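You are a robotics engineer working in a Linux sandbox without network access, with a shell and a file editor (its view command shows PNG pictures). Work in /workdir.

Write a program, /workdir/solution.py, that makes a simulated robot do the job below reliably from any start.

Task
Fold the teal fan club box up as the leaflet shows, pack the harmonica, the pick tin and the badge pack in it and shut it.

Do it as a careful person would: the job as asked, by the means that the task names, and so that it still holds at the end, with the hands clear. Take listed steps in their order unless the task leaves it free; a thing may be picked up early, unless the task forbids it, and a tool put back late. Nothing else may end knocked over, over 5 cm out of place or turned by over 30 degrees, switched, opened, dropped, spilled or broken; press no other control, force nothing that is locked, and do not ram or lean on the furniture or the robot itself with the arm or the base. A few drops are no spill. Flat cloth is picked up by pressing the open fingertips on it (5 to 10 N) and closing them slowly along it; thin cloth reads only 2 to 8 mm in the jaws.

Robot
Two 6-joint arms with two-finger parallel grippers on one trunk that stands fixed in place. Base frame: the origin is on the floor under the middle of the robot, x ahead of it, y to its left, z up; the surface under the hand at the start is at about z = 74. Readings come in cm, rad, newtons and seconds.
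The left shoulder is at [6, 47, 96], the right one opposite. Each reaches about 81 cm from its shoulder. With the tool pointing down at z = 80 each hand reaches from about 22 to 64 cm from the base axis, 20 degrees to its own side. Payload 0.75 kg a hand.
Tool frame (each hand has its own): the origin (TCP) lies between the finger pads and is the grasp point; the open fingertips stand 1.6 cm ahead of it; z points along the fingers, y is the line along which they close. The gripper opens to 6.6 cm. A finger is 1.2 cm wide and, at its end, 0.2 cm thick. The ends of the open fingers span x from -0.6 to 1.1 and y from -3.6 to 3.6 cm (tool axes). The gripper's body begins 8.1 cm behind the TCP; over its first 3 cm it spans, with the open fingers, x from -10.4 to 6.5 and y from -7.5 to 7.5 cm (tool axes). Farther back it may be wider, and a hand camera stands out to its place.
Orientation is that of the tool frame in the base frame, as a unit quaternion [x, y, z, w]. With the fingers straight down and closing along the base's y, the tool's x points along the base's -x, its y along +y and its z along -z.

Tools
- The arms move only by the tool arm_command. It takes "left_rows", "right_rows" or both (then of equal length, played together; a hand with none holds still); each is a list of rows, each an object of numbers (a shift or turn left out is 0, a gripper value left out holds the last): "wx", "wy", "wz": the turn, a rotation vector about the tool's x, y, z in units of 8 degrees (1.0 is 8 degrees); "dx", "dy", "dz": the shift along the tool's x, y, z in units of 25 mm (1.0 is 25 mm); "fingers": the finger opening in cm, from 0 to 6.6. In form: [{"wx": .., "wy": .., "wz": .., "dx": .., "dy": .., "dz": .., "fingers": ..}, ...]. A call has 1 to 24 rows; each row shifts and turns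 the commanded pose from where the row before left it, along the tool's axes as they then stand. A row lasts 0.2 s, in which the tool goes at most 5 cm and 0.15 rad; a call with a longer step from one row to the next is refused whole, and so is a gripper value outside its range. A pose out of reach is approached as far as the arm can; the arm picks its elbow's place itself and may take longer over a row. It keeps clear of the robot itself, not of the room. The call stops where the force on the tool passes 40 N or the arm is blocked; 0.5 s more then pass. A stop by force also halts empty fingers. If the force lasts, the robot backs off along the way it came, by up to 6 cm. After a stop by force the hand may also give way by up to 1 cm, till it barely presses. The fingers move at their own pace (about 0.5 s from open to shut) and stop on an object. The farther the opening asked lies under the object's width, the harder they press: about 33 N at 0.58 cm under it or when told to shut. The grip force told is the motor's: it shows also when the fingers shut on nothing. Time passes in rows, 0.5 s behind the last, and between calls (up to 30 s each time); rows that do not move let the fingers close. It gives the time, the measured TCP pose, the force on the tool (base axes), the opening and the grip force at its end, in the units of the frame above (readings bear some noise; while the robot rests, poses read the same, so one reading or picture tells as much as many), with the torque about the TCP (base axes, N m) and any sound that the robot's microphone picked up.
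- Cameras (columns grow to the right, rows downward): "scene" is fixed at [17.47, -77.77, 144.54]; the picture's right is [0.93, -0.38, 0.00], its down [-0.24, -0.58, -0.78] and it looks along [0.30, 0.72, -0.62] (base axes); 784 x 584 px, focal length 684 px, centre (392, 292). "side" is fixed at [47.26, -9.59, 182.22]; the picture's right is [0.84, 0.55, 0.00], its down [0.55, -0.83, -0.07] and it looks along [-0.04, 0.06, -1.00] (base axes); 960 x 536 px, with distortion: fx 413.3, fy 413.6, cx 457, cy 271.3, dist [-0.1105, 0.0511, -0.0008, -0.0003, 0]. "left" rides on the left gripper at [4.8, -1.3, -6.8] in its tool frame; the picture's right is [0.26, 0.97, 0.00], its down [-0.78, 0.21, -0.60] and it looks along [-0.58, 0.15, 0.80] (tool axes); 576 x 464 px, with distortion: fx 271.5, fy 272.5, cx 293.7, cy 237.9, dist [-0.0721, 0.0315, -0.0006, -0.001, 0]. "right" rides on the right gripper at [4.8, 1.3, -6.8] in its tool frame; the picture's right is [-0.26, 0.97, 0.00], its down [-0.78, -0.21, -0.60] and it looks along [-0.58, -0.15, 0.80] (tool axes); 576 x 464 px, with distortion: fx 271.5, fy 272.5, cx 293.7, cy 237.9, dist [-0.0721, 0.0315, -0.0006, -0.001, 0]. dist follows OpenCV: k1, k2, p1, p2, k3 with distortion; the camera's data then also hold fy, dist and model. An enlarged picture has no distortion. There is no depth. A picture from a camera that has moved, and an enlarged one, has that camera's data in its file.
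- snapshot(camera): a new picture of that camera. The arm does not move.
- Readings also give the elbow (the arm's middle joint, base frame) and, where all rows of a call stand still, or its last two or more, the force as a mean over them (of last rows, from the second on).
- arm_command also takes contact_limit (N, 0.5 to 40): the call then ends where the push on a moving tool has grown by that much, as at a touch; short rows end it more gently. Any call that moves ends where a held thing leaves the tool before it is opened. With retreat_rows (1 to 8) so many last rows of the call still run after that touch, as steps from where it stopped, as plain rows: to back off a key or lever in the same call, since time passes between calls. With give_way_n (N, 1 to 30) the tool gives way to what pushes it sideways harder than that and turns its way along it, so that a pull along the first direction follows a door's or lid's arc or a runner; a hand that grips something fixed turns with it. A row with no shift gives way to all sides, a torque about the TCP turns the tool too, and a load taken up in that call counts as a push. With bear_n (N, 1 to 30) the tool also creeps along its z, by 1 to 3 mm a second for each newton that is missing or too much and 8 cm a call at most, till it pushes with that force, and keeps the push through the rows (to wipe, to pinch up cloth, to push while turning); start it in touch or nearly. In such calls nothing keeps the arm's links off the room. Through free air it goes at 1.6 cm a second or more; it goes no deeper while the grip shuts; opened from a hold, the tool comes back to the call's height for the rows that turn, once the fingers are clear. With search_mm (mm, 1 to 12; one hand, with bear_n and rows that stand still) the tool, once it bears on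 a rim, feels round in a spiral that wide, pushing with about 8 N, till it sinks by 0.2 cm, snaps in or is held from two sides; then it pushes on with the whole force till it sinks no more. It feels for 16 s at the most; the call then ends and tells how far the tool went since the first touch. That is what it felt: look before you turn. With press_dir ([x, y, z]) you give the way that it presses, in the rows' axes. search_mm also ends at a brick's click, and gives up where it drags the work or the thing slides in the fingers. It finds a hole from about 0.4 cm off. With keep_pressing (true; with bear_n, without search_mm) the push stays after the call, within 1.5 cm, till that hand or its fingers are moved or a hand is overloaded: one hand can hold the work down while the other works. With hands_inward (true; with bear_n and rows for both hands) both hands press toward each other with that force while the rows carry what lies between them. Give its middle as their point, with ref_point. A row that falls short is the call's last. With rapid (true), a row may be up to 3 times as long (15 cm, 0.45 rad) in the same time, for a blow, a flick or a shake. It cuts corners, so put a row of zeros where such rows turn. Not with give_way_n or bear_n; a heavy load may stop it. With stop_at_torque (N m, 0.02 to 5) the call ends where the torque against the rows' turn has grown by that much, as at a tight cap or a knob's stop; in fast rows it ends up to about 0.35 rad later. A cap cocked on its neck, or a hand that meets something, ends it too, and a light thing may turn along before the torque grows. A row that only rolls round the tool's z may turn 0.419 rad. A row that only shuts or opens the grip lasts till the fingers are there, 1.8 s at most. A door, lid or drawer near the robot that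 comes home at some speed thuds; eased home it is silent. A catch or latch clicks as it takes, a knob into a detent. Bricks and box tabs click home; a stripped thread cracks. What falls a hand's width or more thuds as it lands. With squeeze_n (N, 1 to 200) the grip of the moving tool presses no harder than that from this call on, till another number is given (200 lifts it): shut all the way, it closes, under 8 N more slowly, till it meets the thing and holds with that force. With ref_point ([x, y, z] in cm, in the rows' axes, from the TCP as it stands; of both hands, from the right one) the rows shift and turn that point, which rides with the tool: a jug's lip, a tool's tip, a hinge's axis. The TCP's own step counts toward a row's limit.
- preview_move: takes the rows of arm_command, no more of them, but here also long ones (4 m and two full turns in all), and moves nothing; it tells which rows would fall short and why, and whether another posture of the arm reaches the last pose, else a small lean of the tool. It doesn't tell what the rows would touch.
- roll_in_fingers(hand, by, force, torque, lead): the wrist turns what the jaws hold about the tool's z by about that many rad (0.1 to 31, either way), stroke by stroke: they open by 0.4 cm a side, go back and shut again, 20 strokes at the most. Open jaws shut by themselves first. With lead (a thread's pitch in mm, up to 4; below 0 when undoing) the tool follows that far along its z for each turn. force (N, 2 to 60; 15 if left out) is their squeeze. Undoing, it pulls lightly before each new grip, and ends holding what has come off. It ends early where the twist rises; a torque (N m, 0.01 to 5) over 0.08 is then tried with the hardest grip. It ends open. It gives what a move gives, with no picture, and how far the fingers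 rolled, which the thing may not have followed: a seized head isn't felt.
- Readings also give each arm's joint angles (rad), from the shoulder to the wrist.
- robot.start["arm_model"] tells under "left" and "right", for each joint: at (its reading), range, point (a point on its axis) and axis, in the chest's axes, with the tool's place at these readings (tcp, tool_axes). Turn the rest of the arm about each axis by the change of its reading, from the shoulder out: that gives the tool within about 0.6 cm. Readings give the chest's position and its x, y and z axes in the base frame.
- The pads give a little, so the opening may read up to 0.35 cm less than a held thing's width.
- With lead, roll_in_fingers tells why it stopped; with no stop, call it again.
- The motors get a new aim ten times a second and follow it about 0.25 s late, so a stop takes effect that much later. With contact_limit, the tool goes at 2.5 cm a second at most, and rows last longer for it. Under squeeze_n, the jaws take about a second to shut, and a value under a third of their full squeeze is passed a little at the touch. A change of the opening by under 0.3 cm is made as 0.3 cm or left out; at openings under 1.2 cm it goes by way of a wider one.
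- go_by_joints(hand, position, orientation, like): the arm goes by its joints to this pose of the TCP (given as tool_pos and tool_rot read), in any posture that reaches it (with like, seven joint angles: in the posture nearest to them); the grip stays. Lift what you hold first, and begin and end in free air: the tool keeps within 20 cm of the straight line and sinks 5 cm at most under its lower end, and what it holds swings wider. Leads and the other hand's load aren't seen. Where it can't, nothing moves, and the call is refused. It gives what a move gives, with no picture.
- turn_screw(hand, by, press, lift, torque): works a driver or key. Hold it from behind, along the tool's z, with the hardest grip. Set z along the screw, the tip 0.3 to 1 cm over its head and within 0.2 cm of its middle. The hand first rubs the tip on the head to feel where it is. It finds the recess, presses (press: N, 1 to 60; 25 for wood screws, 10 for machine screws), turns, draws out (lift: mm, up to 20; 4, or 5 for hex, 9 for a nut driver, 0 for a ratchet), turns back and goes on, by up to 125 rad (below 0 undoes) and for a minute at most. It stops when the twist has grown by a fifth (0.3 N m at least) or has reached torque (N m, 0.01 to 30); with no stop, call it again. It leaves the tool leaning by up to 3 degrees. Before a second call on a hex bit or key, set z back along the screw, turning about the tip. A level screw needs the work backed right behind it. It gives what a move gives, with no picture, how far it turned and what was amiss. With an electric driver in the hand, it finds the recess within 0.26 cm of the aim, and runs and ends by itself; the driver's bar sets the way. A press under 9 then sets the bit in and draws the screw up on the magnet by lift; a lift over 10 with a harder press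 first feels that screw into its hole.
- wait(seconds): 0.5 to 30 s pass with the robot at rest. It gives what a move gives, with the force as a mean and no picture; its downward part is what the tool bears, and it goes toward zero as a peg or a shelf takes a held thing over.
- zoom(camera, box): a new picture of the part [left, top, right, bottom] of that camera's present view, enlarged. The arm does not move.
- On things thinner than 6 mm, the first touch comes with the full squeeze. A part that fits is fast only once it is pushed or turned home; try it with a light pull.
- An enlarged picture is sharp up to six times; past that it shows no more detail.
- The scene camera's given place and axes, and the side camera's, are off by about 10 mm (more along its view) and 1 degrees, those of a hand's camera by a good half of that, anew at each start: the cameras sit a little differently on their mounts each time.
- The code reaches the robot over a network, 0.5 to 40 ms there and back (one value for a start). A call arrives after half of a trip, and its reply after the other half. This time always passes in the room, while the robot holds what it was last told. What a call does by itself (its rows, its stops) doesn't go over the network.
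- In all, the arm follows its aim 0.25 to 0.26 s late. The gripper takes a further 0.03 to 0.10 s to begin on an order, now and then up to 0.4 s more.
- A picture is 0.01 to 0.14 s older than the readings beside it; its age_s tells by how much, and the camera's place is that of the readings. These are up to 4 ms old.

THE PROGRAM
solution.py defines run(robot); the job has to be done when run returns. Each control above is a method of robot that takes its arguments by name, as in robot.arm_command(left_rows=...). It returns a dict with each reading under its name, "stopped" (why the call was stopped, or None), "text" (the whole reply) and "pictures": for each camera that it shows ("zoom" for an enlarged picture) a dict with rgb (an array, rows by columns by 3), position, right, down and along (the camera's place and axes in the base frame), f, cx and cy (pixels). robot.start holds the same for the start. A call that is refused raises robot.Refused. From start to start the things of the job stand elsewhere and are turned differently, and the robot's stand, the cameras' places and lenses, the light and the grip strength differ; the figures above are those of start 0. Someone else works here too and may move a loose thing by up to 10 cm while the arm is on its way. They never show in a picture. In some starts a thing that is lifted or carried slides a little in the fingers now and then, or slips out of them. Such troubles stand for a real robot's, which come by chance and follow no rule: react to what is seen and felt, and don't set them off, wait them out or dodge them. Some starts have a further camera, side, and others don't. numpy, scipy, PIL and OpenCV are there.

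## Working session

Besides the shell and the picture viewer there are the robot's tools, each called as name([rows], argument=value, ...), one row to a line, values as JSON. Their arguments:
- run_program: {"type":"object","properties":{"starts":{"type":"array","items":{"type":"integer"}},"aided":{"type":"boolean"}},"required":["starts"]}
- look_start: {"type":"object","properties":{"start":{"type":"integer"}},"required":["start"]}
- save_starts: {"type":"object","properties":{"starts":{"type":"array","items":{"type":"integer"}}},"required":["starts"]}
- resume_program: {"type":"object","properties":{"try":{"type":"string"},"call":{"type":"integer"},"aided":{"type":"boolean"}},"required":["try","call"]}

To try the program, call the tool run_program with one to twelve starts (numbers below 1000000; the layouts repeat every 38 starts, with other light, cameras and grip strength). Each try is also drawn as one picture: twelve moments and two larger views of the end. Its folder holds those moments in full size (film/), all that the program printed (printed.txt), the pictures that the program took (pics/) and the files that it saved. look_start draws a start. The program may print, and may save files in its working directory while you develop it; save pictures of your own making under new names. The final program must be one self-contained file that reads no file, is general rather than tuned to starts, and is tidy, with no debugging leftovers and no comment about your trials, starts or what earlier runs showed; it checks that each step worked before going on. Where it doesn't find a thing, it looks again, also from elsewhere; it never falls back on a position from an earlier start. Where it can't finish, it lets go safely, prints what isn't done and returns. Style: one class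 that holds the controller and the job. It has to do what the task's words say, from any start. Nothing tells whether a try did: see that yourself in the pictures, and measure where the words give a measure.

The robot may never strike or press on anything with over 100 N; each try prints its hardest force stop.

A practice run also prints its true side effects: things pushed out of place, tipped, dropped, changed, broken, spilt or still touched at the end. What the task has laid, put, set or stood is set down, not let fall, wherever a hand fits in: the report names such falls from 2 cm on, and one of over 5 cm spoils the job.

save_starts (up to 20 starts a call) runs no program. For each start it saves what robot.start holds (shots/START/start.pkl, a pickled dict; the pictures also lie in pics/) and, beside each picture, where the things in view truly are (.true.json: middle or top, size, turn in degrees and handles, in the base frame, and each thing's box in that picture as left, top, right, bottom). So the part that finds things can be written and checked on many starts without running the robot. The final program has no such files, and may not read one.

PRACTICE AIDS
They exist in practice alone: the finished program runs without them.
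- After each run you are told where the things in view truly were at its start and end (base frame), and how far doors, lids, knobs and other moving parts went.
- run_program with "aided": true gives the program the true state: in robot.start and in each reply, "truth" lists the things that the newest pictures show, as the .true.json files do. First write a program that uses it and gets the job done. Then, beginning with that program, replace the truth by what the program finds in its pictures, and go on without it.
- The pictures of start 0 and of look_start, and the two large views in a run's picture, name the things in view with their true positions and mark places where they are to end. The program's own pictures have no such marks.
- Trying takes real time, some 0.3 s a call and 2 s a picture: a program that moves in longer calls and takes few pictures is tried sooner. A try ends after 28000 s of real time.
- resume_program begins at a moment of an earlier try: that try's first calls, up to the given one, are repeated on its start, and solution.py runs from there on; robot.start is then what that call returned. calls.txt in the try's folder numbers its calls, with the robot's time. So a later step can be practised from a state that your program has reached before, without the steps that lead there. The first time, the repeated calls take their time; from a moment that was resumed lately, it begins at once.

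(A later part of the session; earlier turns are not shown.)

```bash
cd /workdir && wc src/*.py && sed -n 1,420p src/c_job.py
```

```text
  406  2368 17707 src/a_geom.py
  501  3010 27294 src/b_core.py
  967  5625 49526 src/c_job.py
 1874 11003 94527 total

    # ------------------------------------------------------------ looking

    def look(self, camera):
        """Correct the estimate by a picture; where that is unclear, the scene camera has to bear the estimate out."""
        picture, before = self.snap(camera), self.state[:2].copy()
        if not self.correct(picture):
            if not self.correct(self.snap("scene"), search=False) or np.linalg.norm(self.state[:2] - before) > 1.5:
                raise Hitch("the box is not as expected")
        return picture

    def tip(self, hand, side=0):
        """Box-frame place of the fingertip on that side of the tool, or of the point between both."""
        return carry(inverse(self.box()) @ self.tool(hand), (0.25, side * self.width(hand) / 2, TIP))

    def clear_height(self, start, end):
        """The height at which a TCP passes over the card from one place to another."""
        own = self.frames()[EDGE_PANEL]
        card = np.einsum("nij,nj->ni", own[:, :3, :3], EDGE_PLACE) + own[:, :3, 3]
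        gaps = np.linalg.norm(card[:, None, :2] - np.linspace(start, end, 12)[:, :2], axis=2).min(1)
        return np.max(card[gaps < 7, 2] + 2.2, initial=TABLE + 9) + TIP

    def hop(self, hand, pose, fingers=None):
        """Go to a pose by way of a height that is clear of the box."""
        way = [self.tool(hand), pose.copy()]
        height = self.clear_height(way[0][:3, 3], pose[:3, 3])
        if np.linalg.norm(way[0][:2, 3] - pose[:2, 3]) < 1 and abs(rotvec(way[0][:3, :3] @ pose[:3, :3].T)).max() < 0.1:
            way = []
        else:
            self.learnt[hand] = np.zeros((2, 6))
        for point in way:
            point[2, 3] = max(point[2, 3], height)
        self.move(hand, way + [pose], fingers=fingers, rest=1)

    def park(self, hand):
        sign = 1 if hand == "left" else -1
        home, high = frame(attitude((0, 0), -20 * sign), (30, 32 * sign, 100)), self.tool(hand)
        if np.linalg.norm(high[:3, 3] - home[:3, 3]) > 3:
            high[2, 3] = max(high[2, 3], TABLE + 16, self.clear_height(high[:3, 3], home[:3, 3]))
            self.move(hand, [high, home])
            self.synchronise(hand)

    def inspect(self, hand, spot, spin, lean=(0, 0), height=11):
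        self.hop(hand, self.place((*spot, height), lean, spin), OPEN)
        return self.look(hand)

    def measure(self, hand, names, views):
        """Look from one view (spot, spin, lean, height) after another till these folds have been seen."""
        for spot, spin, lean, height in views:
            if self.reaches(hand, self.place((*spot, height), lean, spin)):
                self.inspect(hand, spot, spin, lean, height)
                if max(map(self.doubt, names), default=0) < 4:
                    return True
        return False

    def reaching_lean(self, hand, spot):
        """The lean with which a hand reaches a spot of the box."""
        away = (carry(self.box(), (*spot, 0)) - self.arms[hand]["points"][0])[:2] @ self.box()[:2, :2]
        return unit(away) * np.clip(2 * (np.linalg.norm(away) - 47), 0, 28)

    def survey(self, panel, names):
        """See a panel from several sides, with either hand, till these folds have been seen."""
        middle = carry(self.frames()[NAMES.index(panel)], (*PANELS[panel][3].mean(0), 0))
        height, middle = self.clear_height(middle, middle) - TABLE + 1, carry(inverse(self.box()), middle)[:2]
        for hand, other in (HANDS[::-1], HANDS):
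            self.park(other)
            spots = [(middle + 2 * polar(spin), spin) for spin in (-90, 90, 0, 180, 45, -45)]
            if self.measure(hand, names, [(spot, spin, self.reaching_lean(hand, spot), height) for spot, spin in spots]):
                return True
        return False

    def overlook(self):
        """A picture of the right camera from high above the box."""
        view = frame(attitude((-10, 0), 0), (np.clip(self.state[0] - 6, 30, 40), np.clip(self.state[1], -30, -8), 103))
        self.move("right", [view], fingers=OPEN, rest=2)
        return self.snap("right")

    def study(self, hand, views):
        """Learn an arm's errors by seeing the box from several postures."""
        x, y = self.state[:2]
        for ahead, aside, z, lean, spin in views:
            pose = frame(attitude(lean, spin), (np.clip(x + ahead, 30, 42), y + aside, z))
            if self.reaches(hand, pose):
                self.move(hand, [pose], fingers=OPEN, rest=2)
                self.look(hand)
        self.sight_fingers(self.snap(hand))

    def find_blank(self):
        pictures = [self.label(name, self.robot.start["pictures"][name]) for name in self.fixed_cameras + list(HANDS)]
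        self.locate_box(pictures, 40, 84)
        for picture in pictures:
            self.correct(picture)
        for hand in HANDS:
            self.synchronise(hand)

    def study_right(self):
        self.park("left")
        self.study("right", [(-6, -6, 88, (0, 0), 0), (-6, 4, 86, (15, 15), -60), (-4, -12, 84, (25, -10), 40),
                             (-8, -2, 84, (-10, 20), 110), (-4, -14, 88, (0, 0), 170), (-8, 6, 83, (0, 30), 60)])

    def study_left(self):
        self.bring(40, -21)
        self.park("right")
        self.study("left", [(-8, 22, 90, (5, -10), -50), (-4, 20, 87, (25, -20), 20), (-8, 18, 86, (0, -35), -100),
                            (-8, 20, 88, (15, -15), -170), (-8, 16, 85, (30, -25), -50)])
        self.park("left")

    # ------------------------------------------------------------ holding and moving the box

    def bear_on(self, hand, pose, press):
        """Come down onto the card with the tool at pose, and bear on it."""
        self.move(hand, [frame(origin=0.6 * Z) @ pose], pace=1.5, rest=1)
        self.settle(hand, 0.15)
        self.pin(hand, pose, press)

    def hold_down(self, hand, spot, lean, spin):
        """Pin the box to the table with the shut fingers, as hard as the force limit safely allows."""
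        if not self.holding[hand]:
            self.hop(hand, self.place((*spot, 6), lean, spin), 0)
            self.look(hand)
            self.bear_on(hand, self.place((*spot, 0.25), lean, spin), 10)
            pose, press = self.holding[hand]
            self.pin(hand, pose, press + np.clip(27 - self.load(hand), -5, 12))

    def lift_off(self, hand, height=8):
        pose = self.tool(hand)
        self.move(hand, [frame(origin=0.6 * Z) @ pose], pace=0.5)
        self.move(hand, [frame(origin=height * Z) @ pose])

    def draw_back(self, hand, length=8):
        self.move(hand, [self.tool(hand) @ frame(origin=-length * Z)], 1.5)

    def slide(self, goal):
        """Press the open right fingertips on the floor and slide the blank near a place."""
        for attempt in range(6):
            lean = self.reaching_lean("right", (0, -4))
            self.inspect("right", (0, -4), 90, lean, 7)
            start, way = self.state[BOX].copy(), goal - self.state[:2]
            self.note("slide")
            if np.linalg.norm(way) < 2 + attempt / 2:
                return
            hold = self.place((0, -4, 0.15), lean, 90)
            self.bear_on("right", hold, 8)
            landed = self.tool("right")[:2, 3]
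            shares = np.linspace(0, 1, 9)[1:, None] ** (1, 0.6 if way[1] < 0 else 1.6)
            self.move("right", [frame(origin=(*share * way, 0)) @ hold for share in shares], 1.0,
                      press=8, push=6 * unit(way) @ self.box()[:2, :2], rest=1, may_stop=True)
            self.state[:2] = start[:2] + self.tool("right")[:2, 3] - landed
            self.note("slid")
            self.loosen_box(1.2, 5)
            self.lift_off("right", 4)
        raise Hitch("the blank could not be slid into reach")

    def panel(self, name, angles):
        """A panel's frame within the box frame, with some fold angles changed."""
        state = self.state.copy()
        for crease, angle in angles.items():
            state[3 + CREASES.index(crease)] = angle
        return inverse(self.box()) @ self.frames(state)[NAMES.index(name)]

    def on_panel(self, name, angles, point, spin):
        """The pose in which the jaws lie along a panel, the fingertips at a point of the flat blank."""
        upright = rot(PANELS[name][2], -90) @ attitude((0, 0), spin)
        return self.box() @ self.panel(name, angles) @ frame(upright, (*point, 0)) @ frame(origin=(-0.25, 0, -TIP))

    def on_side(self, name, beyond=0):
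        """The right hand's pose on a standing side; once the front wall is locked, that is quite upright."""
        return self.on_panel(name, {name: (90.5 if self.clicks else 87) + beyond}, (SIGN[name] * 10.5, -0.5), 90)

    def pinch_side(self, name, squeeze):
        """From just above a standing side, take it between the right jaws.  Gives the pose in the box frame."""
        hold = self.on_side(name)
        self.move("right", [hold], 1.5, rest=1)
        self.settle("right")
        self.grip("right", 0, 6, squeeze_n=squeeze)
        return inverse(self.box()) @ hold

    def view_side(self, name):
        self.hop("right", frame(origin=6 * Z) @ self.on_side(name), OPEN)
        self.look("right")

    def steer(self, goal, name):
        """Pinch a standing side with the right hand and bring the box to a place."""
        for attempt in range(6):
            self.view_side(name)
            start = self.state[BOX].copy()
            if (abs(goal - start) < np.multiply((0.8, 0.8, 2.5), 1 + attempt / 3)).all():
                return
            hold = self.pinch_side(name, 25)
            shares = np.linspace(0, 1, 9)[1:, None] ** (1, 0.6 if goal[1] < start[1] else 1.6, 1)
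            self.move("right", [self.box(start + share * (goal - start)) @ hold for share in shares], 1.0, rest=2)
            self.settle("right", 0.2)
            self.note("steered")
            self.state[BOX] = goal
            self.loosen_box(0.8, 3)
            self.grip("right", 4)
            self.lift_off("right", 5)
        raise Hitch("the box could not be brought into reach")

    def bring(self, x, y):
        """Bring the box to a place where the hands can work on it; once a side stands, square to the robot."""
        if (abs((x, y, 0) - self.state[BOX]) < (1.3, 1.3, 4)).all():
            return
        for hand in HANDS:
            if self.holding[hand]:
                self.lift_off(hand, 9)
        self.park("left")
        standing = [name for name in SIDES if self.fold(name) > 55]
        if standing:
            self.steer(np.array([x, y, 0]), standing[0])
        else:
            self.slide(np.array([x, y]))

    # ------------------------------------------------------------ folding with one hand

    def astride(self, spot, out, spin, roll, width):
        """The pose with the inner fingertip on a spot; a positive roll lifts the finger that lies towards out."""
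        inner = -np.sign(polar(spin + 90) @ out)
        part = (0.25, inner * (width / 2 + 0.25 * (roll > 0)), TIP)
        return self.place((*(spot - 0.25 * (roll > 0) * out), self.ground - 0.004 * max(roll, 0)), roll * out, spin, part)

    def land_astride(self, spot, out, spin, tilt, opening, aside=0):
        """Set one right fingertip on the card and the other beyond the panel that is to be folded."""
        def above(height):
            return frame(origin=height * Z) @ self.astride(spot + aside * out, out, spin, tilt, opening)

        self.ground = 0.15
        self.hop("right", above(4 + 2 * aside), opening)
        self.look("right")
        if aside:
            self.move("right", [above(2.5)], 1.5)
        self.bear_on("right", self.astride(spot, out, spin, tilt, opening), 10)
        self.ground = np.clip(self.tip("right", -np.sign(polar(spin + 90) @ out))[2], -0.4, 0.5)

    def bear_astride(self, spot, out, spin, roll, width, pace, fingers=None, inward=4, **options):
        """Move astride while the inner fingertip pins the card, and keep the push well under the force limit."""
        arrived = self.move("right", [self.astride(spot, out, spin, roll, width)], pace, fingers, 1,
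                            press=10, push=-inward * out, firm=True, may_stop=True, **options)
        self.ground += np.clip((self.load("right") - 21) / 45, -0.15, 0.25) if arrived else 0.2

    def pinch_and_roll(self, out, spin, span, angle, most, limit):
        """Shut the jaws on a panel's edge, roll about the inner fingertip and let go.  Gives the angle reached."""
        inner = -np.sign(polar(spin + 90) @ out)
        opening, squeeze = (span - 0.5) * (angle < 4), 6 if angle < 25 else 12
        self.grip("right", opening, 7, squeeze_n=squeeze)
        self.note("closed")
        spot, width = self.tip("right", inner)[:2], self.width("right")
        if self.squeeze("right") < 2 or width < 0.12:
            return None
        angle = 82 if width < 1 else max(angle + 6, np.degrees(np.arccos(min(1, width / span))))
        roll = np.clip(limit - angle, 5, most)
        inward = 12 if out[0] > 0 else 4  # a roll that takes the shoulder back thrusts the fingers outward
        self.bear_astride(spot, out, spin, 0, width, 0.8, inward=inward)
        self.grip("right", opening, 2, squeeze_n=squeeze + 3)
        self.bear_astride(spot, out, spin, roll, width, 0.8, inward=inward)
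        self.note("rolled")
        if self.squeeze("right") < 2 or self.width("right") < 0.12:
            angle = None
        spot, width = self.tip("right", inner)[:2] + 0.25 * out, self.width("right")
        wide = min(OPEN, max(width + 1, span * polar(springback((angle or 0) + roll))[0] + 1.5))
        self.move("right", [self.astride(spot, out, spin, roll / 2, width)], 1.2, press=8, may_stop=True)
        self.move("right", [self.astride(spot, out, spin, max(0, roll / 2 - 4), wide), self.astride(spot, out, spin, 0, wide)],
                  1.2, wide, press=8, may_stop=True)
        return angle and angle + roll

    def let_go_and_see(self, name, angle, spread, crease, out, spin):
        self.loosen_box(1.2, 3)
        self.expect(name, angle, spread)
        self.lift_off("right")
        self.synchronise("right")
        across, beyond = np.degrees(np.arctan2(out[1], out[0])), crease + 4 * out
        views = [(crease - 4 * out, spin, (0, 0), 11), (beyond, across, self.reaching_lean("right", beyond), 10)]
        self.measure("right", [name], views[::1 if angle > 45 else -1] + [(crease - 7 * out, spin, 15 * out, 11)])
        self.note("seen " + name)
        self.est()

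    def ratchet(self, name, crease, out, spin, span, goal, inset, station):
        """With the right hand alone, work a panel up off the table till it rests at about goal degrees or more."""
        for tilt in (-2.2, -2.8, -1.7, -2.2, -3.4, -2.2, -1.2, -2.8, -2.2, -4):
            if self.doubt(name) < 4 and self.fold(name) > goal - 4:
                return
            if np.linalg.norm(self.state[:2] - station) > 4:
                self.bring(*station)
            angle = self.fold(name)
            self.land_astride(crease - inset * out, out, spin, tilt * (angle < 4), min(OPEN, span + inset + 0.5))
            for most in (24, 48, 48, 48, 48)[int(angle >= 4):]:
                reached = self.pinch_and_roll(out, spin, span, angle, most, goal / 0.6 + 30)
                angle = springback(reached) if reached else angle
                if not reached or angle >= goal:
                    break
            self.grip("right", OPEN)
            self.let_go_and_see(name, angle, 14, crease, out, spin)
        raise Hitch(f"the {name} panel could not be raised")

    def crimp(self, name, crease, out, span, least):
        """With one fingertip pinning the card, bend a standing panel right over with the other, and hold it there."""
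        spot, aside = crease - 0.88 * span * out, 0.25 * span
        self.land_astride(spot, out, 90, 0, OPEN, aside)
        for roll, opening in ((6, 1.42 * span), (12, 1.28 * span), (30, 1.28 * span)):
            self.bear_astride(spot, out, 90, roll, min(OPEN, opening), 0.6, min(OPEN, opening), squeeze_n=12)
        self.note("leant")
        for opening in np.linspace(1.16 * span, least, 8):
            self.bear_astride(spot, out, 90, 30, opening, 0.3, opening, squeeze_n=12)
            self.note("crimp", "right", opening < least + 0.1)
            if self.squeeze("right") > 5 and opening < 0.75 * span:
                break
        self.dwell()
        self.ground += 0.3
        for opening in (4.5, OPEN):
            self.move("right", [self.astride(spot, out, 90, 12 * (OPEN - opening), opening)], 0.8, opening, may_stop=True)
        self.let_go_and_see(name, 78, 7, crease, out, 90)

    def stand_up(self, name, crease, span, station):
        """Fold a side or a wing till it stays nearly upright."""
        out = np.sign(crease) * (1, 0)
        for tries, good in enumerate((82, 82, 79, 77, 75) if name in SIDES else (87, 87, 86, 85, 84)):
            if self.doubt(name) < 4 and self.fold(name) > good:
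                return
            self.bring(*station)
            self.ratchet(name, crease, out, 90, span, 56, 1.1, station)
            self.crimp(name, crease, out, span, (0.47 if name in SIDES else 0.43) * span - 0.25 * min(tries, 2))
        raise Hitch(f"the {name} panel does not stay upright")

    def raise_sides(self):
        """The side that is the easier to reach comes first; by it the box is then turned square."""
        for name in SIDES[::1 if self.state[2] > 12 else -1]:
            x = 40 if name == "near" else 36 + 0.12 * max(0, -self.state[2])
            self.stand_up(name, np.array([8.15 * SIGN[name], 0]), 5.0, (x, -21.5))

    def raise_wing(self, side):
        self.stand_up(side + " wing", np.array([7.82 * SIGN[side], -21.5]), 4.05, (40.5, -11))

    def crease_inner_wall(self):
        self.bring(40, -21)
        self.ratchet("inner", np.array([0.5, 14.32]), Y[:2], 0, 4.78, 48, 0.3, (40, -21))

    def crease_flap(self):
        self.bring(40.5, -11)
        self.ratchet("flap", np.array([0, -29.8]), -Y[:2], 0, 4.15, 55, 1.1, (40.5, -11))

    def straighten(self, name):
        """Pinch a side and bring it back upright."""
        self.view_side(name)
        self.pinch_side(name, 15)
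        self.move("right", [self.on_side(name, 12)], 0.8, rest=2)
        self.grip("right", 3)
        self.lift_off("right", 7)
        self.note("straight")
        self.loosen_box(0.4, 1.5)
        self.expect(name, 81, 4)

    # ------------------------------------------------------------ folding with both hands

    def touching(self, panel, point, depth, lean, spin, finger=0, opening=0):
        """The pose in which the last depth cm of a finger (0: both, shut) touch a panel's outer face, the tip over point."""
        normal = attitude(lean, spin).T @ panel[:3, 2]
        corners = np.array([(a * (0.5 + 0.37 * t), b, -t) for t in (0, depth) for a in (-1, 1)
                            for b in (np.multiply((0.1 * t, 0.2 + 0.44 * t), finger) if finger else
                                      np.multiply((-1, 1), 0.2 + 0.44 * t))])
        return self.place(carry(panel, (*point, -HALF - (corners @ normal).max())), lean, spin,
                          (0.25, finger * opening / 2, TIP))

    def fold_ear(self, side, end):
        """Push an ear round with one fingertip, low down so that its side stays upright."""
        name, sign, way, opening = f"{side} {end} ear", SIGN[side], SIGN[end], 3.4
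        if end == "back":
            hand, tries, rest = "right", (141, 146, 150), 60
            views = [((sign * 5, -5), -90, (0, 12), 11), ((sign * 2, -3), -90, (10 * sign, 12), 11)]
        else:
            hand, tries, rest = "left", (143, 147, 151), 52
            views = [((sign * 5, 13), 20, (15, -28), 11), ((sign * 3, 15), 90, (15, -28), 11)]

        def at(angle):
            stretch = np.interp(angle, (35, 85), (0, 1)) * (name == "far front ear")
            return self.touching(self.panel(name, {name: angle}), (sign * (9.0 + stretch), way * 12.7), 2.5,
                                 (15 * stretch, -34 * way), -90 * way + sign * way * np.clip(angle - 100, 0, 33), sign * way, opening)

        for last in tries:
            first = self.fold(name)
            aside = 1.8 * self.box()[:3, :3] @ (polar(first) * (sign, way) @ [X, Y])
            self.hop(hand, frame(origin=8 * Z + aside) @ at(first), opening)
            self.look(hand)
            self.move(hand, [frame(origin=5 * Z + aside) @ at(first)], 1.5, rest=1)
            self.settle(hand, 0.2)
            self.move(hand, [frame(origin=aside) @ at(first)], 1.5, rest=1)
            self.move(hand, [at(angle) for angle in np.linspace(first, last, 13)], 1.0, rest=1)
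            self.dwell()
            self.note("pushed", hand)
            self.move(hand, [at(angle) for angle in np.linspace(last, 45, 5)[1:]], 1.5)
            self.lift_off(hand, 7)
            self.loosen_box(0.3, 1.5)
            self.expect(name, 55, 20)
            self.expect(side, self.fold(side), 3)
            seen = self.measure(hand, [name], views)
            self.note("ear", hand)
            self.est()
            if seen and self.fold(name) > rest:
                return
        raise Hitch(f"the {name} does not stay folded in")

    def fold_ears(self, end):
        """One hand pins the box while the other folds both ears at one end."""
        if end == "back":
            self.bring(39, -20)
            self.hop("right", self.place((0, -10, 14), (0, 10), -90))
            self.hold_down("left", (0, 11.2), (12, -30), 0)
        else:
            self.bring(35.5, -20)
            self.hold_down("right", (0, -4), (0, 20), -90)
        for side in SIDES:
            if self.doubt(f"{side} {end} ear") > 4 or self.fold(f"{side} {end} ear") < 70:
                self.fold_ear(side, end)
        self.lift_off("left" if end == "back" else "right", 9)
        self.park("left")

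    def jaw(self, v, w, lean, opening, side):
        """The left hand's pose, jaws across the front wall, with the inner (side -1) or outer fingertip at v, w."""
        return self.place((0, v, w), (0, -lean), 0, (0.25, side * opening / 2, TIP))

    def raise_front(self):
```

```bash
cd /workdir && sed -n 420,967p src/c_job.py
```

```text
    def raise_front(self):
        """Take the inner wall by its faces and lift the front wall with it, then push that upright from behind."""
        def on_arc(front):
            return (8.66, 0) + 5.66 * polar(front) + 2.8 * polar(54)

        self.bring(35.5, -20)
        self.hold_down("right", (0, -3), (0, 25), -90)
        self.hop("left", self.jaw(*on_arc(0) + 8 * polar(54), 36, 0, 0), OPEN)
        self.look("left")
        self.move("left", [self.jaw(*on_arc(0), 36, 0, 0)], 1.2, 5.4, 1)
        self.grip("left", 0, 6, squeeze_n=14)
        self.note("pinched", "left")
        self.move("left", [self.jaw(*on_arc(front), 36, 0, 0) for front in range(10, 61, 10)], 0.8, rest=1)
        self.note("lifted", "left")
        arc = [self.jaw(*(8.66, 0) + 4.0 * polar(angle), 36, OPEN, 1) for angle in range(15, 106, 10)]
        self.grip("left", 3, 1)
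        self.move("left", [self.jaw(v, w, 36, OPEN, 1) for v, w in ((17.5, 4), (17, 1.4), (14.5, 0.8))], 1.2, OPEN)
        self.move("left", arc, 1.0, rest=1)
        self.note("up", "left")
        self.move("left", arc[:1:-1] + [self.jaw(*(8.66, 0) + 16 * polar(42), 36, OPEN, 1)], 1.5)
        self.lift_off("right", 4)
        self.expect("front", 45, 12)
        self.expect("inner", self.fold("inner"), 10)
        self.expect("top", 2, 2)
        for side in SIDES:
            self.expect(side, self.fold(side) - 4, 6)
            self.expect(side + " front ear", 82, 4)
        seen = self.measure("left", ["front", "inner"], [((-3, 19), 0, (15, -25), 11), ((3, 19), 90, (10, -25), 11)])
        self.note("raised", "left")
        self.est()
        if not seen or self.fold("front") < 30:
            raise Hitch("the front wall does not stay up")

    def roll_inner_wall(self):
        """Roll the inner wall over the ears with one left fingertip, while the other stays behind the front wall."""
        def spot(top, inner):
            return carry(self.panel("inner", {"front": 90, "top": top, "inner": inner}), (0, 18.1, -HALF))[1:]

        def jaw(tip, lean, opening):
            return self.place((-3.6, *tip), (0, -lean), 0, (0.25, -opening / 2, TIP))

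        self.hold_down("right", (4.2, -2.5), (0, 20), -90)
        self.hop("left", jaw((17, 11), 42, 4.2), 4.2)
        self.look("left")
        self.est()
        self.move("left", [jaw((15.5, 7), 42, 4.2)], 1.0, rest=1)
        self.settle("left", 0.15)
        rise = np.interp(self.fold("top") + self.fold("inner"), (30, 90), (1.2, 0))
        sweep = (9.5, 6.7 + rise / 2), (7.6, 6.5 + rise), (6.2, 6.1 + rise), (5.7, 5.7 + rise / 2)
        self.move("left", [jaw(tip, 42, 4.2) for tip in sweep], 0.6, rest=1)
        self.note("over", "left")
        for angles in ((8, 88), (11, 100), (11, 116), (22, 120), (35, 120), (47, 121), (56, 121)):
            tip = spot(*angles)
            span = (9.2, 1.4) - tip
            lean, opening = np.clip(np.degrees(np.arctan2(-span[1], span[0])), 0, 42), min(5.3, np.linalg.norm(span))
            self.move("left", [jaw(tip, lean, opening)], 0.6, opening, 2, 3, squeeze_n=200, may_stop=True)
            self.note(f"roll {angles} over {self.tip('left', -1)[2] - tip[1]:.2f}", "left", angles in ((8, 88), (11, 100), (35, 120)))
            if self.tip("left", -1)[2] > tip[1] + 1.7:
                raise Hitch("the inner wall came to lie on the ears")
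        self.move("left", [jaw((7.75, 1.5), 0, 1.2)], 0.6, 1.2, 2, may_stop=True)
        self.expect_front(89.5, 52, 122, 2)
        self.loosen_box(0.2, 0.6)

    def expect_front(self, front, top, inner, spread):
        for name, angle in (("front", front), ("top", top), ("inner", inner)):
            self.expect(name, angle, spread)
        for side in SIDES:
            self.expect(side, 88.5 if front > 85 else 83, min(spread, 4))
            self.expect(side + " front ear", 89.6 if front > 85 else 83, min(spread, 4))

    def press_tabs(self, pinch, v, push):
        """Bear on the top of the front wall with the right hand, and thrust the pinched walls down with the left."""
        def ridge(w):
            return self.place((6.8, v, w), (-19, 13), -90)

        def stroke(depth, press):
            self.move("left", [pinch @ frame(origin=depth * Z)], 0.3, rest=2, press=press, may_stop=True)
            self.note(f"stroke {depth}", "left")

        self.move("right", [self.place((7, 3, 8), (-19, 13), -90)], fingers=OPEN, rest=2)
        self.look("right")
        self.grip("right", 0)
        for w in (7, 6.2):
            self.move("right", [ridge(w)], 1.5, rest=1)
        self.settle("right")
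        for press in (3, 12, 20):
            self.move("right", [ridge(5.1)], 0.5, rest=2, press=press, push=(0, -press / 5), may_stop=True)
            self.note(f"press {press}")
        if self.tip("right")[2] < 4.4:
            return
        self.dwell()
        for depth, press in ((1.0, push), (-0.3, 0), (1.2, push + 2)):
            if not self.clicks:
                stroke(depth, press)
        if not self.clicks:
            self.move("right", [ridge(5.1)], 0.5, rest=2, press=35, push=(0, -5), may_stop=True)
            self.note("shove")
        if self.clicks:
            self.grip("left", 3)
            self.move("right", [ridge(5.0)], 0.5, rest=2, press=20, push=(0, -4), may_stop=True)
            self.dwell()
            self.draw_back("left", 6)
            self.note("seated")

    def lock_front(self):
        """Roll the inner wall in, pinch it against the ears, and press its tabs into their slots."""
        if self.clicks:
            return
        self.bring(35, -11.5)
        for side in SIDES:
            self.straighten(side)
        self.checkpoint("straight")
        try:
            self.roll_inner_wall()
            pinch = self.place((-3.4, 8.35, 2.7), (33, 0), 0)
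            self.move("left", [pinch], 0.6, rest=2, may_stop=True)
            self.lift_off("right", 7)
            for v, squeeze, push in ((8.12, 8, 12), (7.85, 6, 13), (8.4, 10, 14), (8.1, 14, 15)):
                self.grip("left", 0, 4, squeeze_n=squeeze)
                self.pin("left", pinch, 4)
                self.note("pinched", "left")
                self.press_tabs(pinch, v, push)
                if self.clicks:
                    break
                self.draw_back("right", 3)
        finally:
            self.expect_front(*((89.5, 92, 87.5, 1.5) if self.clicks else (51, 38, 67, 4.5)))
            self.loosen_box(0.6, 1.5)
        self.withdraw()
        self.note("locked")
        if not self.clicks:
            raise Hitch("the tabs did not click into their slots")

    def raise_back(self):
        """Take the flap by its faces and swing the lid and the back wall up with it."""
        def at(back):
            flap = np.interp(back, (0, 50, 88), (first, 66, 30))
            return self.on_panel("flap", {"back": back, "lid": back / 11, "flap": flap}, (-2, -31.8), 0)

        self.bring(35, -10)
        self.park("right")
        self.hold_down("left", (0, 0), (5, -20), 0)
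        first = self.fold("flap")
        self.hop("right", at(0) @ frame(origin=-5 * Z), 4.5)
        self.look("right")
        first = self.fold("flap")
        self.move("right", [at(0)], 1.5, rest=1)
        self.settle("right")
        self.grip("right", 0, 6, squeeze_n=14)
        self.note("took")
        self.move("right", [at(back) for back in np.linspace(0, 88, 13)[1:]], 1.2, rest=1)
        self.note("up")
        self.dwell()
        self.note("lifted")
        self.move("right", [at(back) for back in np.linspace(88, 50, 5)[1:]], 1.5, rest=1)
        self.note("lowered")
        self.grip("right", 5)
        self.draw_back("right", 6)
        self.note("let go")
        self.expect("back", 33, 7)
        self.expect("lid", 15, 7)
        self.expect("flap", first - 3, 3)
        for side in SIDES:
            self.expect(side + " back ear", self.fold(side + " back ear"), 3)
        self.lift_off("left", 10)
        self.note("left off")
        seen = self.survey("lid", ["back", "lid"])
        self.note("back")
        self.est()
        if not seen or self.fold("back") + self.fold("lid") < 25:
            raise Hitch("the lid does not stay up")

    def on_lid(self, back, lid, reach=7.5):
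        """The pose in which the right fingertips hold the lid at these angles, so far from its crease."""
        lean = np.interp(back + lid, (50, 110, 160), (30, 20, 15))
        return self.touching(self.panel("lid", {"back": back, "lid": lid}), (0, -13.66 - reach), 1.8, (0, lean), -90)

    def in_front(self, v, w):
        """The pose in which the left hand reaches a point from in front of the box."""
        return self.place((0, v, w), (0, -42), 0)

    def expect_sprung(self):
        """A lid that has been swung over and is let go stands about upright."""
        for name, angle, spread in (("back", 51, 6), ("lid", 50, 6), ("flap", 64, 13)):
            self.expect(name, angle, spread)

    def lid_way(self):
        """The poses in which the right hand pushes the back wall upright and the lid over."""
        back, lid = self.fold("back"), self.fold("lid")
        if back + lid > 75:  # pushed at its end, a lid that is bent already would fold on and set its wings on the ears
            way = [self.place((0, v, w), (0, 35), -90) for v, w in ((-22, 4), (-13, 4), (-9.3, 4), (-9.3, 5.4))]
            return way + [self.on_lid(90, 52, reach) for reach in (2, 7.5)]
        start = frame(origin=-2.5 * self.box()[:3, 1]) @ self.on_lid(back, lid, 14.3)
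        return [start] + [self.on_lid(*np.maximum(angles, (back, lid)), reach) for *angles, reach in (
            (0, 0, 14.3), (50, 20, 14.3), (65, 25, 14.3), (80, 28, 14), (88, 31, 11), (90, 40, 8), (90, 47, 7.5))]

    def swing_lid(self):
        """Swing the lid over with the right hand, while the left bears on the front wall till the wings enter."""
        self.hop("left", self.in_front(12, 10), OPEN)
        self.look("left")
        self.move("left", [self.in_front(11, 7), self.in_front(7, 6.4)], 1.5, 0)
        self.bear_on("left", self.in_front(7, 5.0), 17)
        self.note("ridge", "left")
        start, *way = self.lid_way()
        self.hop("right", start, OPEN)
        self.expect_sprung()
        for pose in way:
            self.move("right", [pose], 1.2, rest=1)
            self.note("swing")
        self.note("lid 40")
        self.move("left", [self.in_front(v, w) for v, w in ((7.4, 6.1), (10.5, 5.8), (9.2, 3))], 1.0)

    def bend_flap(self, first):
        """With the lid half open, catch the flap's edge on the back of the left fingers and bend it further."""
        def under_edge(flap):
            return carry(self.panel("flap", {"back": 90, "lid": 54, "flap": flap}), (0, -33.95, -HALF))[1:] - (0.9, 1.2)

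        way = [under_edge(flap) for flap in np.linspace(min(first, 60), 112, 7)]
        self.move("right", [self.on_lid(90, 54)], 0.6, rest=1)
        self.note("lid 54")
        self.move("left", [self.in_front(*point) for point in [(12.5, 4), (12.5, way[0][1])] + way[:4]], 0.8, rest=1)
        self.note("half", "left")
        self.move("left", [self.in_front(*point) for point in way[4:]], 0.8, rest=1)
        self.note("bent", "left")
        self.dwell()
        self.move("left", [self.in_front(8, 9.3), self.in_front(12, 7.8)], 1.0)
        self.note("free", "left")

    def tuck_flap(self):
        """Push the flap in with the left fingertips while the right hand lowers it behind the front wall."""
        self.move("right", [self.on_lid(90, angle) for angle in (60, 67)], 0.6, rest=1)
        self.note("lid 67")
        self.move("left", [self.in_front(v, w) for v, w in ((8.8, 7.8), (7.5, 7.2), (6.2, 7))], 0.8, rest=1)
        self.note("tucked", "left")
        for lid, v, w in ((72, 6.3, 7), (76, 6.6, 6.8), (80, 7, 6.6)):
            poses = {"left": self.in_front(v, w), "right": self.on_lid(90, lid)}
            if not self.play({hand: self.rows_for(hand, [poses[hand]], 0.4) for hand in HANDS}):
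                raise Hitch("the hands were stopped")
            self.note(f"lid {lid}", "left")
        jammed = self.lag("right")[2] < -0.8
        self.note("lid 80")
        self.move("left", [self.in_front(12, 7)], 1.0)
        self.move("right", [self.on_lid(90, 81)], 0.4, rest=1)
        self.note("lid 81")
        if jammed or self.lag("right")[2] < -0.6:
            raise Hitch("the flap did not get behind the front wall")

    def is_shut(self):
        """From high above, see that no card stands out round the box and that its lid lies level."""
        def teal_within(margin):
            corners = list(itertools.product((-8.3 - margin, 8.3 + margin), (-8.8 - margin, 8.8 + margin), (0, 5.3)))
            return covered(teal, project(picture, self.camera(picture), carry(self.box(), corners))).sum()

        for name in ("back", "flap", "near wing", "far wing"):
            self.expect(name, 90, 1)
        self.expect("lid", 89, 4)
        self.loosen_box(0.8, 2)
        picture = self.overlook()
        teal = tealness(picture["smooth"]) > 0.12
        fits = self.correct(picture)
        self.note(f"shut? {fits} lid {self.fold('lid'):.1f} {self.doubt('lid'):.1f} out {teal_within(5) / max(1, teal_within(1)):.3f}")
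        return fits and self.fold("lid") > 84 and teal_within(5) < 1.03 * teal_within(1)

    def shut(self):
        if self.fold("back") + self.fold("lid") < 75:
            self.bring(35, -10)
        for spread in (6, 15):
            for name in ("back", "lid"):
                self.expect(name, self.fold(name), spread)
            if self.survey("lid", ["back", "lid", "flap"]):
                break
        self.note("lid seen")
        self.est()
        flap = self.fold("flap")
        self.swing_lid()
        self.bend_flap(flap)
        self.tuck_flap()
        for press in (0, 4, 8):
            self.move("right", [self.on_lid(90, 90)], 0.5, rest=1, press=press, push=(0, 2))
            self.note(f"press {press}")
            if self.lag("right")[2] > -0.45:
                break
        self.dwell()
        self.lift_off("right", 20)
        self.park("left")
        self.note("shut")
        if not self.is_shut():
            self.expect_sprung()
            raise Hitch("the lid does not stay shut")

    # ------------------------------------------------------------ the gifts

    def spot_gift(self, name, picture, near=None):
        """Fit a gift to a picture of the left camera, anywhere below it or within 3 cm of a place."""
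        pose, wood = self.camera(picture), self.wood["left"]
        if near is None:
            evidence = np.maximum(0, gift_evidence(name, from_above(picture, pose, TABLE + 2.2), wood))
            yaws, top = np.arange(0, 180, 10), gift_corners(name, np.zeros(4))[None, :4]
            below = (np.linalg.norm(MAP_XY - pose[:2, 3], axis=2) < 1.3 * (pose[2, 3] - TABLE)) & (MAP_XY[..., 0] > STAND[0])
            masks = [silhouette(top, -Z, yaw) for yaw in yaws]
            scores = np.array([silhouette_score(evidence, mask, mask) for mask in masks]) * below
            best, row, column = np.unravel_index(scores.argmax(), scores.shape)
            near = *MAP_XY[row, column], TABLE + BOARD / 2, yaws[best]
        evidence = gift_evidence(name, picture["smooth"], wood)

        def pixels(place, scale=1):
            corners = gift_corners(name, place)
            return project(picture, pose, corners + (scale - 1) * (corners - corners.mean(0)))

        def score(place):
            return covered(evidence, pixels(place)).sum() if -0.3 < place[2] - TABLE < BOARD + 0.3 else -np.inf

        sight = near[:3] - pose[:3, 3]
        place = climb(score, near, [(1, 0, 0, 0), (0, 1, 0, 0), (*sight / sight[2], 0), (0, 0, 0, 12)])
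        own, around = (covered(evidence, pixels(place, scale)) > 0 for scale in (1, 1.5))
        if in_view(picture, pixels(place)).sum() < 6 or own.mean() < 0.5 or around.sum() > 1.3 * own.sum():
            return None
        return place if covered(is_ground(picture["smooth"], wood), pixels(place, 1.5)).mean() > 0.17 else None

    def slid_by(self, name, picture):
        """How far along its length the gift in the left hand lies off the middle of the fingers."""
        evidence, camera = gift_evidence(name, picture["smooth"], self.wood["left"]), self.camera(picture)
        held = self.tool("left") @ inverse(self.gift_grasp(name, np.zeros(4), 0))

        def score(offset):
            pose = held @ about(Z, rot(Y, offset[3])) @ frame(origin=offset[:3])
            return covered(evidence, project(picture, camera, carry(pose, gift_corners(name, np.zeros(4))))).sum()

        return climb(score, np.zeros(4), np.diag((1, 0.1, 0.4, 8)))[0]

    def find_gift(self, name):
        """Look for a gift from above, from one place after another, till two views agree on it."""
        def seen_from(x, y, spin, near=None):
            pose = frame(attitude((-12, -18 * (y < 5)), spin), (np.clip(x, 30, 44), np.clip(y, -2, 42), 98))
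            if not self.reaches("left", pose):
                return None
            self.hop("left", pose, OPEN)
            return self.spot_gift(name, self.snap("left"), near)

        last = [self.gifts[name][:2] - (8, 0)] if name in self.gifts else []
        spots = last + [(36, 22), (30, -2), (42, 12), (42, 34), (30, 12), (30, 36), (38, -2), (44, 22)]
        for spot, spin in itertools.product(spots, (0, -60)):
            first = seen_from(*spot, spin)
            for turned in () if first is None else (-25, 25):
                place = seen_from(first[0] - 8, first[1], turned, first)
                if place is not None:
                    self.gifts[name] = place
                    return place
        raise Hitch(f"the {name} was not found")

    def gift_grasp(self, name, place, tilt):
        """The left hand's pose on a gift that rests at place on one of its long edges, tilted by tilt."""
        rise = GIFTS[name][0][1] / 2 * abs(polar(tilt)[1])
        return (frame(rot(Z, place[3]) @ rot(X, tilt), place[:3] + rise * Z) @ frame(rot(Y, 16) @ DOWN, 0.55 * Z)
                @ frame(origin=(-0.25, 0, -TIP)))

    def choose_grasp(self, name, place):
        """The way round (added to its yaw) and the least tilt with which the left hand reaches a gift."""
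        def stretch(turned):
            wrist = carry(self.gift_grasp(name, place + (0, 0, 0, turned), 0), (0, 0, -20))
            return abs(np.linalg.norm(wrist - self.arms["left"]["points"][1]) - 40)

        for tilt in (0, 8, -8, 16, -16, 24, -24, 32, -32):
            for turned in sorted((0, 180), key=stretch):
                grasp = self.gift_grasp(name, place + (0, 0, 0, turned), tilt)
                if all(self.reaches("left", frame(origin=height * Z) @ grasp) for height in (0, 9.2)):
                    return turned, tilt
        raise Hitch(f"the {name} is out of reach")

    def holds_gift(self):
        return self.squeeze("left") > 3 and self.width("left") > 1.3

    def hover(self, name):
        """Come to rest with the open left fingers just over a gift, following it if it is moved meanwhile."""
        place, heights = self.gifts[name], []
        for _ in range(10):
            if not heights:
                place = self.find_gift(name) if place is None else place
                turned, tilt = self.choose_grasp(name, place)
                by_the_walls = abs(carry(inverse(self.box()), place[:3])[:2]).max() < 13
                place, heights = place + (0, 0, 0, turned), [8, 5.5] if by_the_walls else [8, 4.5, 2.7]
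            place[2] = TABLE + BOARD
            self.hop("left", frame(origin=heights[0] * Z) @ self.gift_grasp(name, place, tilt), OPEN)
            if len(heights) == 1:
                self.settle("left", 0.15)
            aimed, place = place, self.spot_gift(name, self.snap("left"), place)
            self.note(f"{name} at {place}", "left")
            if place is None:
                heights = []
            elif len(heights) > 1:
                heights.pop(0)
            elif np.linalg.norm((place - aimed)[:2]) < 0.5:
                return place, tilt
        raise Hitch(f"the {name} does not lie still")

    def fetch(self, name):
        """Feel for what a gift lies on, take it across its width with the left hand and lift it over the walls."""
        def at(underside):
            return self.gift_grasp(name, np.array([*place[:2], underside, place[3]]), tilt)

        place, tilt = self.hover(name)
        self.grip("left", min(OPEN, GIFTS[name][0][1] + 1.3), 2)
        self.move("left", [at(TABLE + BOARD + 2)], 0.8, rest=1)
        for underside in TABLE + np.array([1.7, 0.7, 0, -0.6, -1.1]):
            self.move("left", [at(underside)], 0.6, rest=1)
            if self.lag("left")[2] < -0.45 and self.load("left") > 6:
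                break
        underside -= self.lag("left")[2] - 0.45
        self.note(f"felt {underside:.2f}", "left")
        if underside > TABLE + BOARD + 0.7:
            raise Hitch(f"the fingers did not get down beside the {name}")
        self.move("left", [at(underside)], 0.6, rest=1)
        self.grip("left", 0, 6, squeeze_n=22)
        self.note("gripped", "left")
        if not self.holds_gift():
            raise Hitch(f"the {name} was not gripped")
        self.fetched_at = at(underside)
        self.learnt["left"] = np.zeros((2, 6))
        self.move("left", [at(underside + 2)], 0.6)
        self.move("left", [at(TABLE + 10)], 1.5)

    def slot(self, name):
        u, v, yaw = GIFTS[name][1]
        return np.array([*carry(self.box(), (u, v, HALF)), self.state[2] + yaw])

    def packed(self, name, place):
        """Whether a gift lies in the box, clear of the wings, the flap and the places of the gifts still to come."""
        def outline(gift, where):
            return carry(inverse(self.box()), gift_corners(gift, where))[:4, :2].astype("f4")

        own, later = outline(name, place), list(GIFTS)[list(GIFTS).index(name) + 1:]
        in_the_way = any(cv2.intersectConvexConvex(own, outline(other, self.slot(other)))[0] > 1 for other in later)
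        return (own > (-7.6, -8.4)).all() and (own < (7.6, 7.2)).all() and not in_the_way

    def check_packed(self, name):
        for spot, spin, lean in (((-2, 1.5), 90, (8, -20)), ((-1, 2), 0, (0, -25)), ((0, 4), -90, (10, -12))):
            if self.reaches("left", self.place((*spot, 14), lean, spin)):
                place = self.spot_gift(name, self.inspect("left", spot, spin, lean, 14), self.slot(name))
                self.note(f"{name} lies at {place}", "left")
                if place is not None and self.packed(name, place):
                    return
        raise Hitch(f"the {name} does not lie in its place")

    def pack(self, name):
        """Carry a gift into its place in the box, set it down and see that it lies there."""
        def above(height, slid=0):
            place = self.slot(name) - (*slid * polar(self.slot(name)[3]), 0, 0)
            return frame(origin=height * Z) @ self.gift_grasp(name, place, GIFTS[name][2])

        self.bring(35, -10)
        self.park("right")
        if self.packed(name, self.find_gift(name)):
            return
        self.fetch(name)
        self.move("left", [above(10)], 2.0, rest=1)
        self.gifts[name] = self.slot(name)
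        self.look("left")
        self.move("left", [above(6.5)], rest=1)
        slid = np.clip(self.slid_by(name, self.snap("left")), -2.5, 2.5)
        self.move("left", [above(6, slid)], rest=1)
        self.settle("left", 0.15)
        self.note(f"over {slid:.2f}", "left")
        self.move("left", [above(-0.15, slid)], 0.8, rest=1, may_stop=True)
        self.note("down", "left")
        if not self.holds_gift():
            raise Hitch(f"the {name} slipped out of the fingers")
        if self.tool("left")[2, 3] > above(2.6)[2, 3]:
            raise Hitch(f"the {name} did not get down into the box")
        self.fetched_at = None
        self.grip("left", min(OPEN, self.width("left") + 0.9), 4)
        self.draw_back("left", 8)
        self.loosen_box(0.3, 1)
        self.check_packed(name)

    # ------------------------------------------------------------ the job

    def withdraw(self):
        """Let go safely and take both hands clear, the upper one first."""
        if self.fetched_at is not None and self.holds_gift():
            pose, self.fetched_at = self.fetched_at, None
            self.hop("left", pose)
        self.fetched_at = None
        for hand in sorted(HANDS, key=lambda hand: -self.tool(hand)[2, 3]):
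            if 0.1 < self.width(hand) < 6.4:  # empty fingers stay shut, or they could wedge themselves in a corner
                self.grip(hand, min(OPEN, max(4.5, self.width(hand) + 1)))
            if self.tool(hand)[2, 3] < TABLE + 25.5:
                self.draw_back(hand, 7)
            self.synchronise(hand)
            self.park(hand)

    def recover(self, creases):
        """Withdraw, find the box again and measure anew the folds that were being worked on."""
        self.withdraw()
        for name in creases:
            self.expect(name, self.fold(name), 18)
        pictures = [self.overlook()] + [self.snap(name) for name in self.fixed_cameras]
        self.locate_box(pictures, 18, 45)
        for picture in pictures[::-1]:
            self.correct(picture, search=False)
        self.survey("floor", [])
        for name in creases:
            if self.doubt(name) > 4:
                self.survey(SEARCHED_WITH.get(name, name), [name])
        self.note("recovered")
        self.est()

    def plan(self):
        """The steps: what each is called, what does it, its arguments, and the creases that it works on."""
        yield "see the blank", self.study_right, (), []
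        yield "fold up the sides", self.raise_sides, (), SIDES
        yield "see the box with the left hand", self.study_left, (), []
        yield "crease the inner wall", self.crease_inner_wall, (), ["inner"]
        for end in ("back", "front"):
            yield f"fold in the {end} ears", self.fold_ears, (end,), [f"{side} {end} ear" for side in SIDES]
        yield "raise the front wall", self.raise_front, (), ["front", "inner"]
        yield "lock the front wall", self.lock_front, (), ["front", "inner"]
        yield "fold the flap", self.crease_flap, (), ["flap"]
        for side in ("far", "near"):
            yield f"fold the {side} wing", self.raise_wing, (side,), [side + " wing"]
        yield "raise the back wall", self.raise_back, (), ["back", "lid"]
        for name in GIFTS:
            yield f"pack the {name}", self.pack, (name,), []
        yield "shut the lid", self.shut, (), []

    def attempt(self, title, step, arguments, creases):
        for tries in range(5):
            try:
                if tries:
                    self.recover(creases)
                return step(*arguments)
            except (Hitch, self.robot.Refused) as hitch:
                print(f"{title}: {hitch}")
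                self.note("hitch")
        raise Trouble

    def run(self):
        steps = list(self.plan())
        try:
            self.find_blank()
            while steps:
                self.attempt(*steps[0])
                steps.pop(0)
        except (Trouble, self.robot.Refused):
            print("Not done:", "; ".join(step[0] for step in steps))
        try:
            self.withdraw()
        except (Trouble, self.robot.Refused) as trouble:
            print("The hands could not be parked:", trouble)
```

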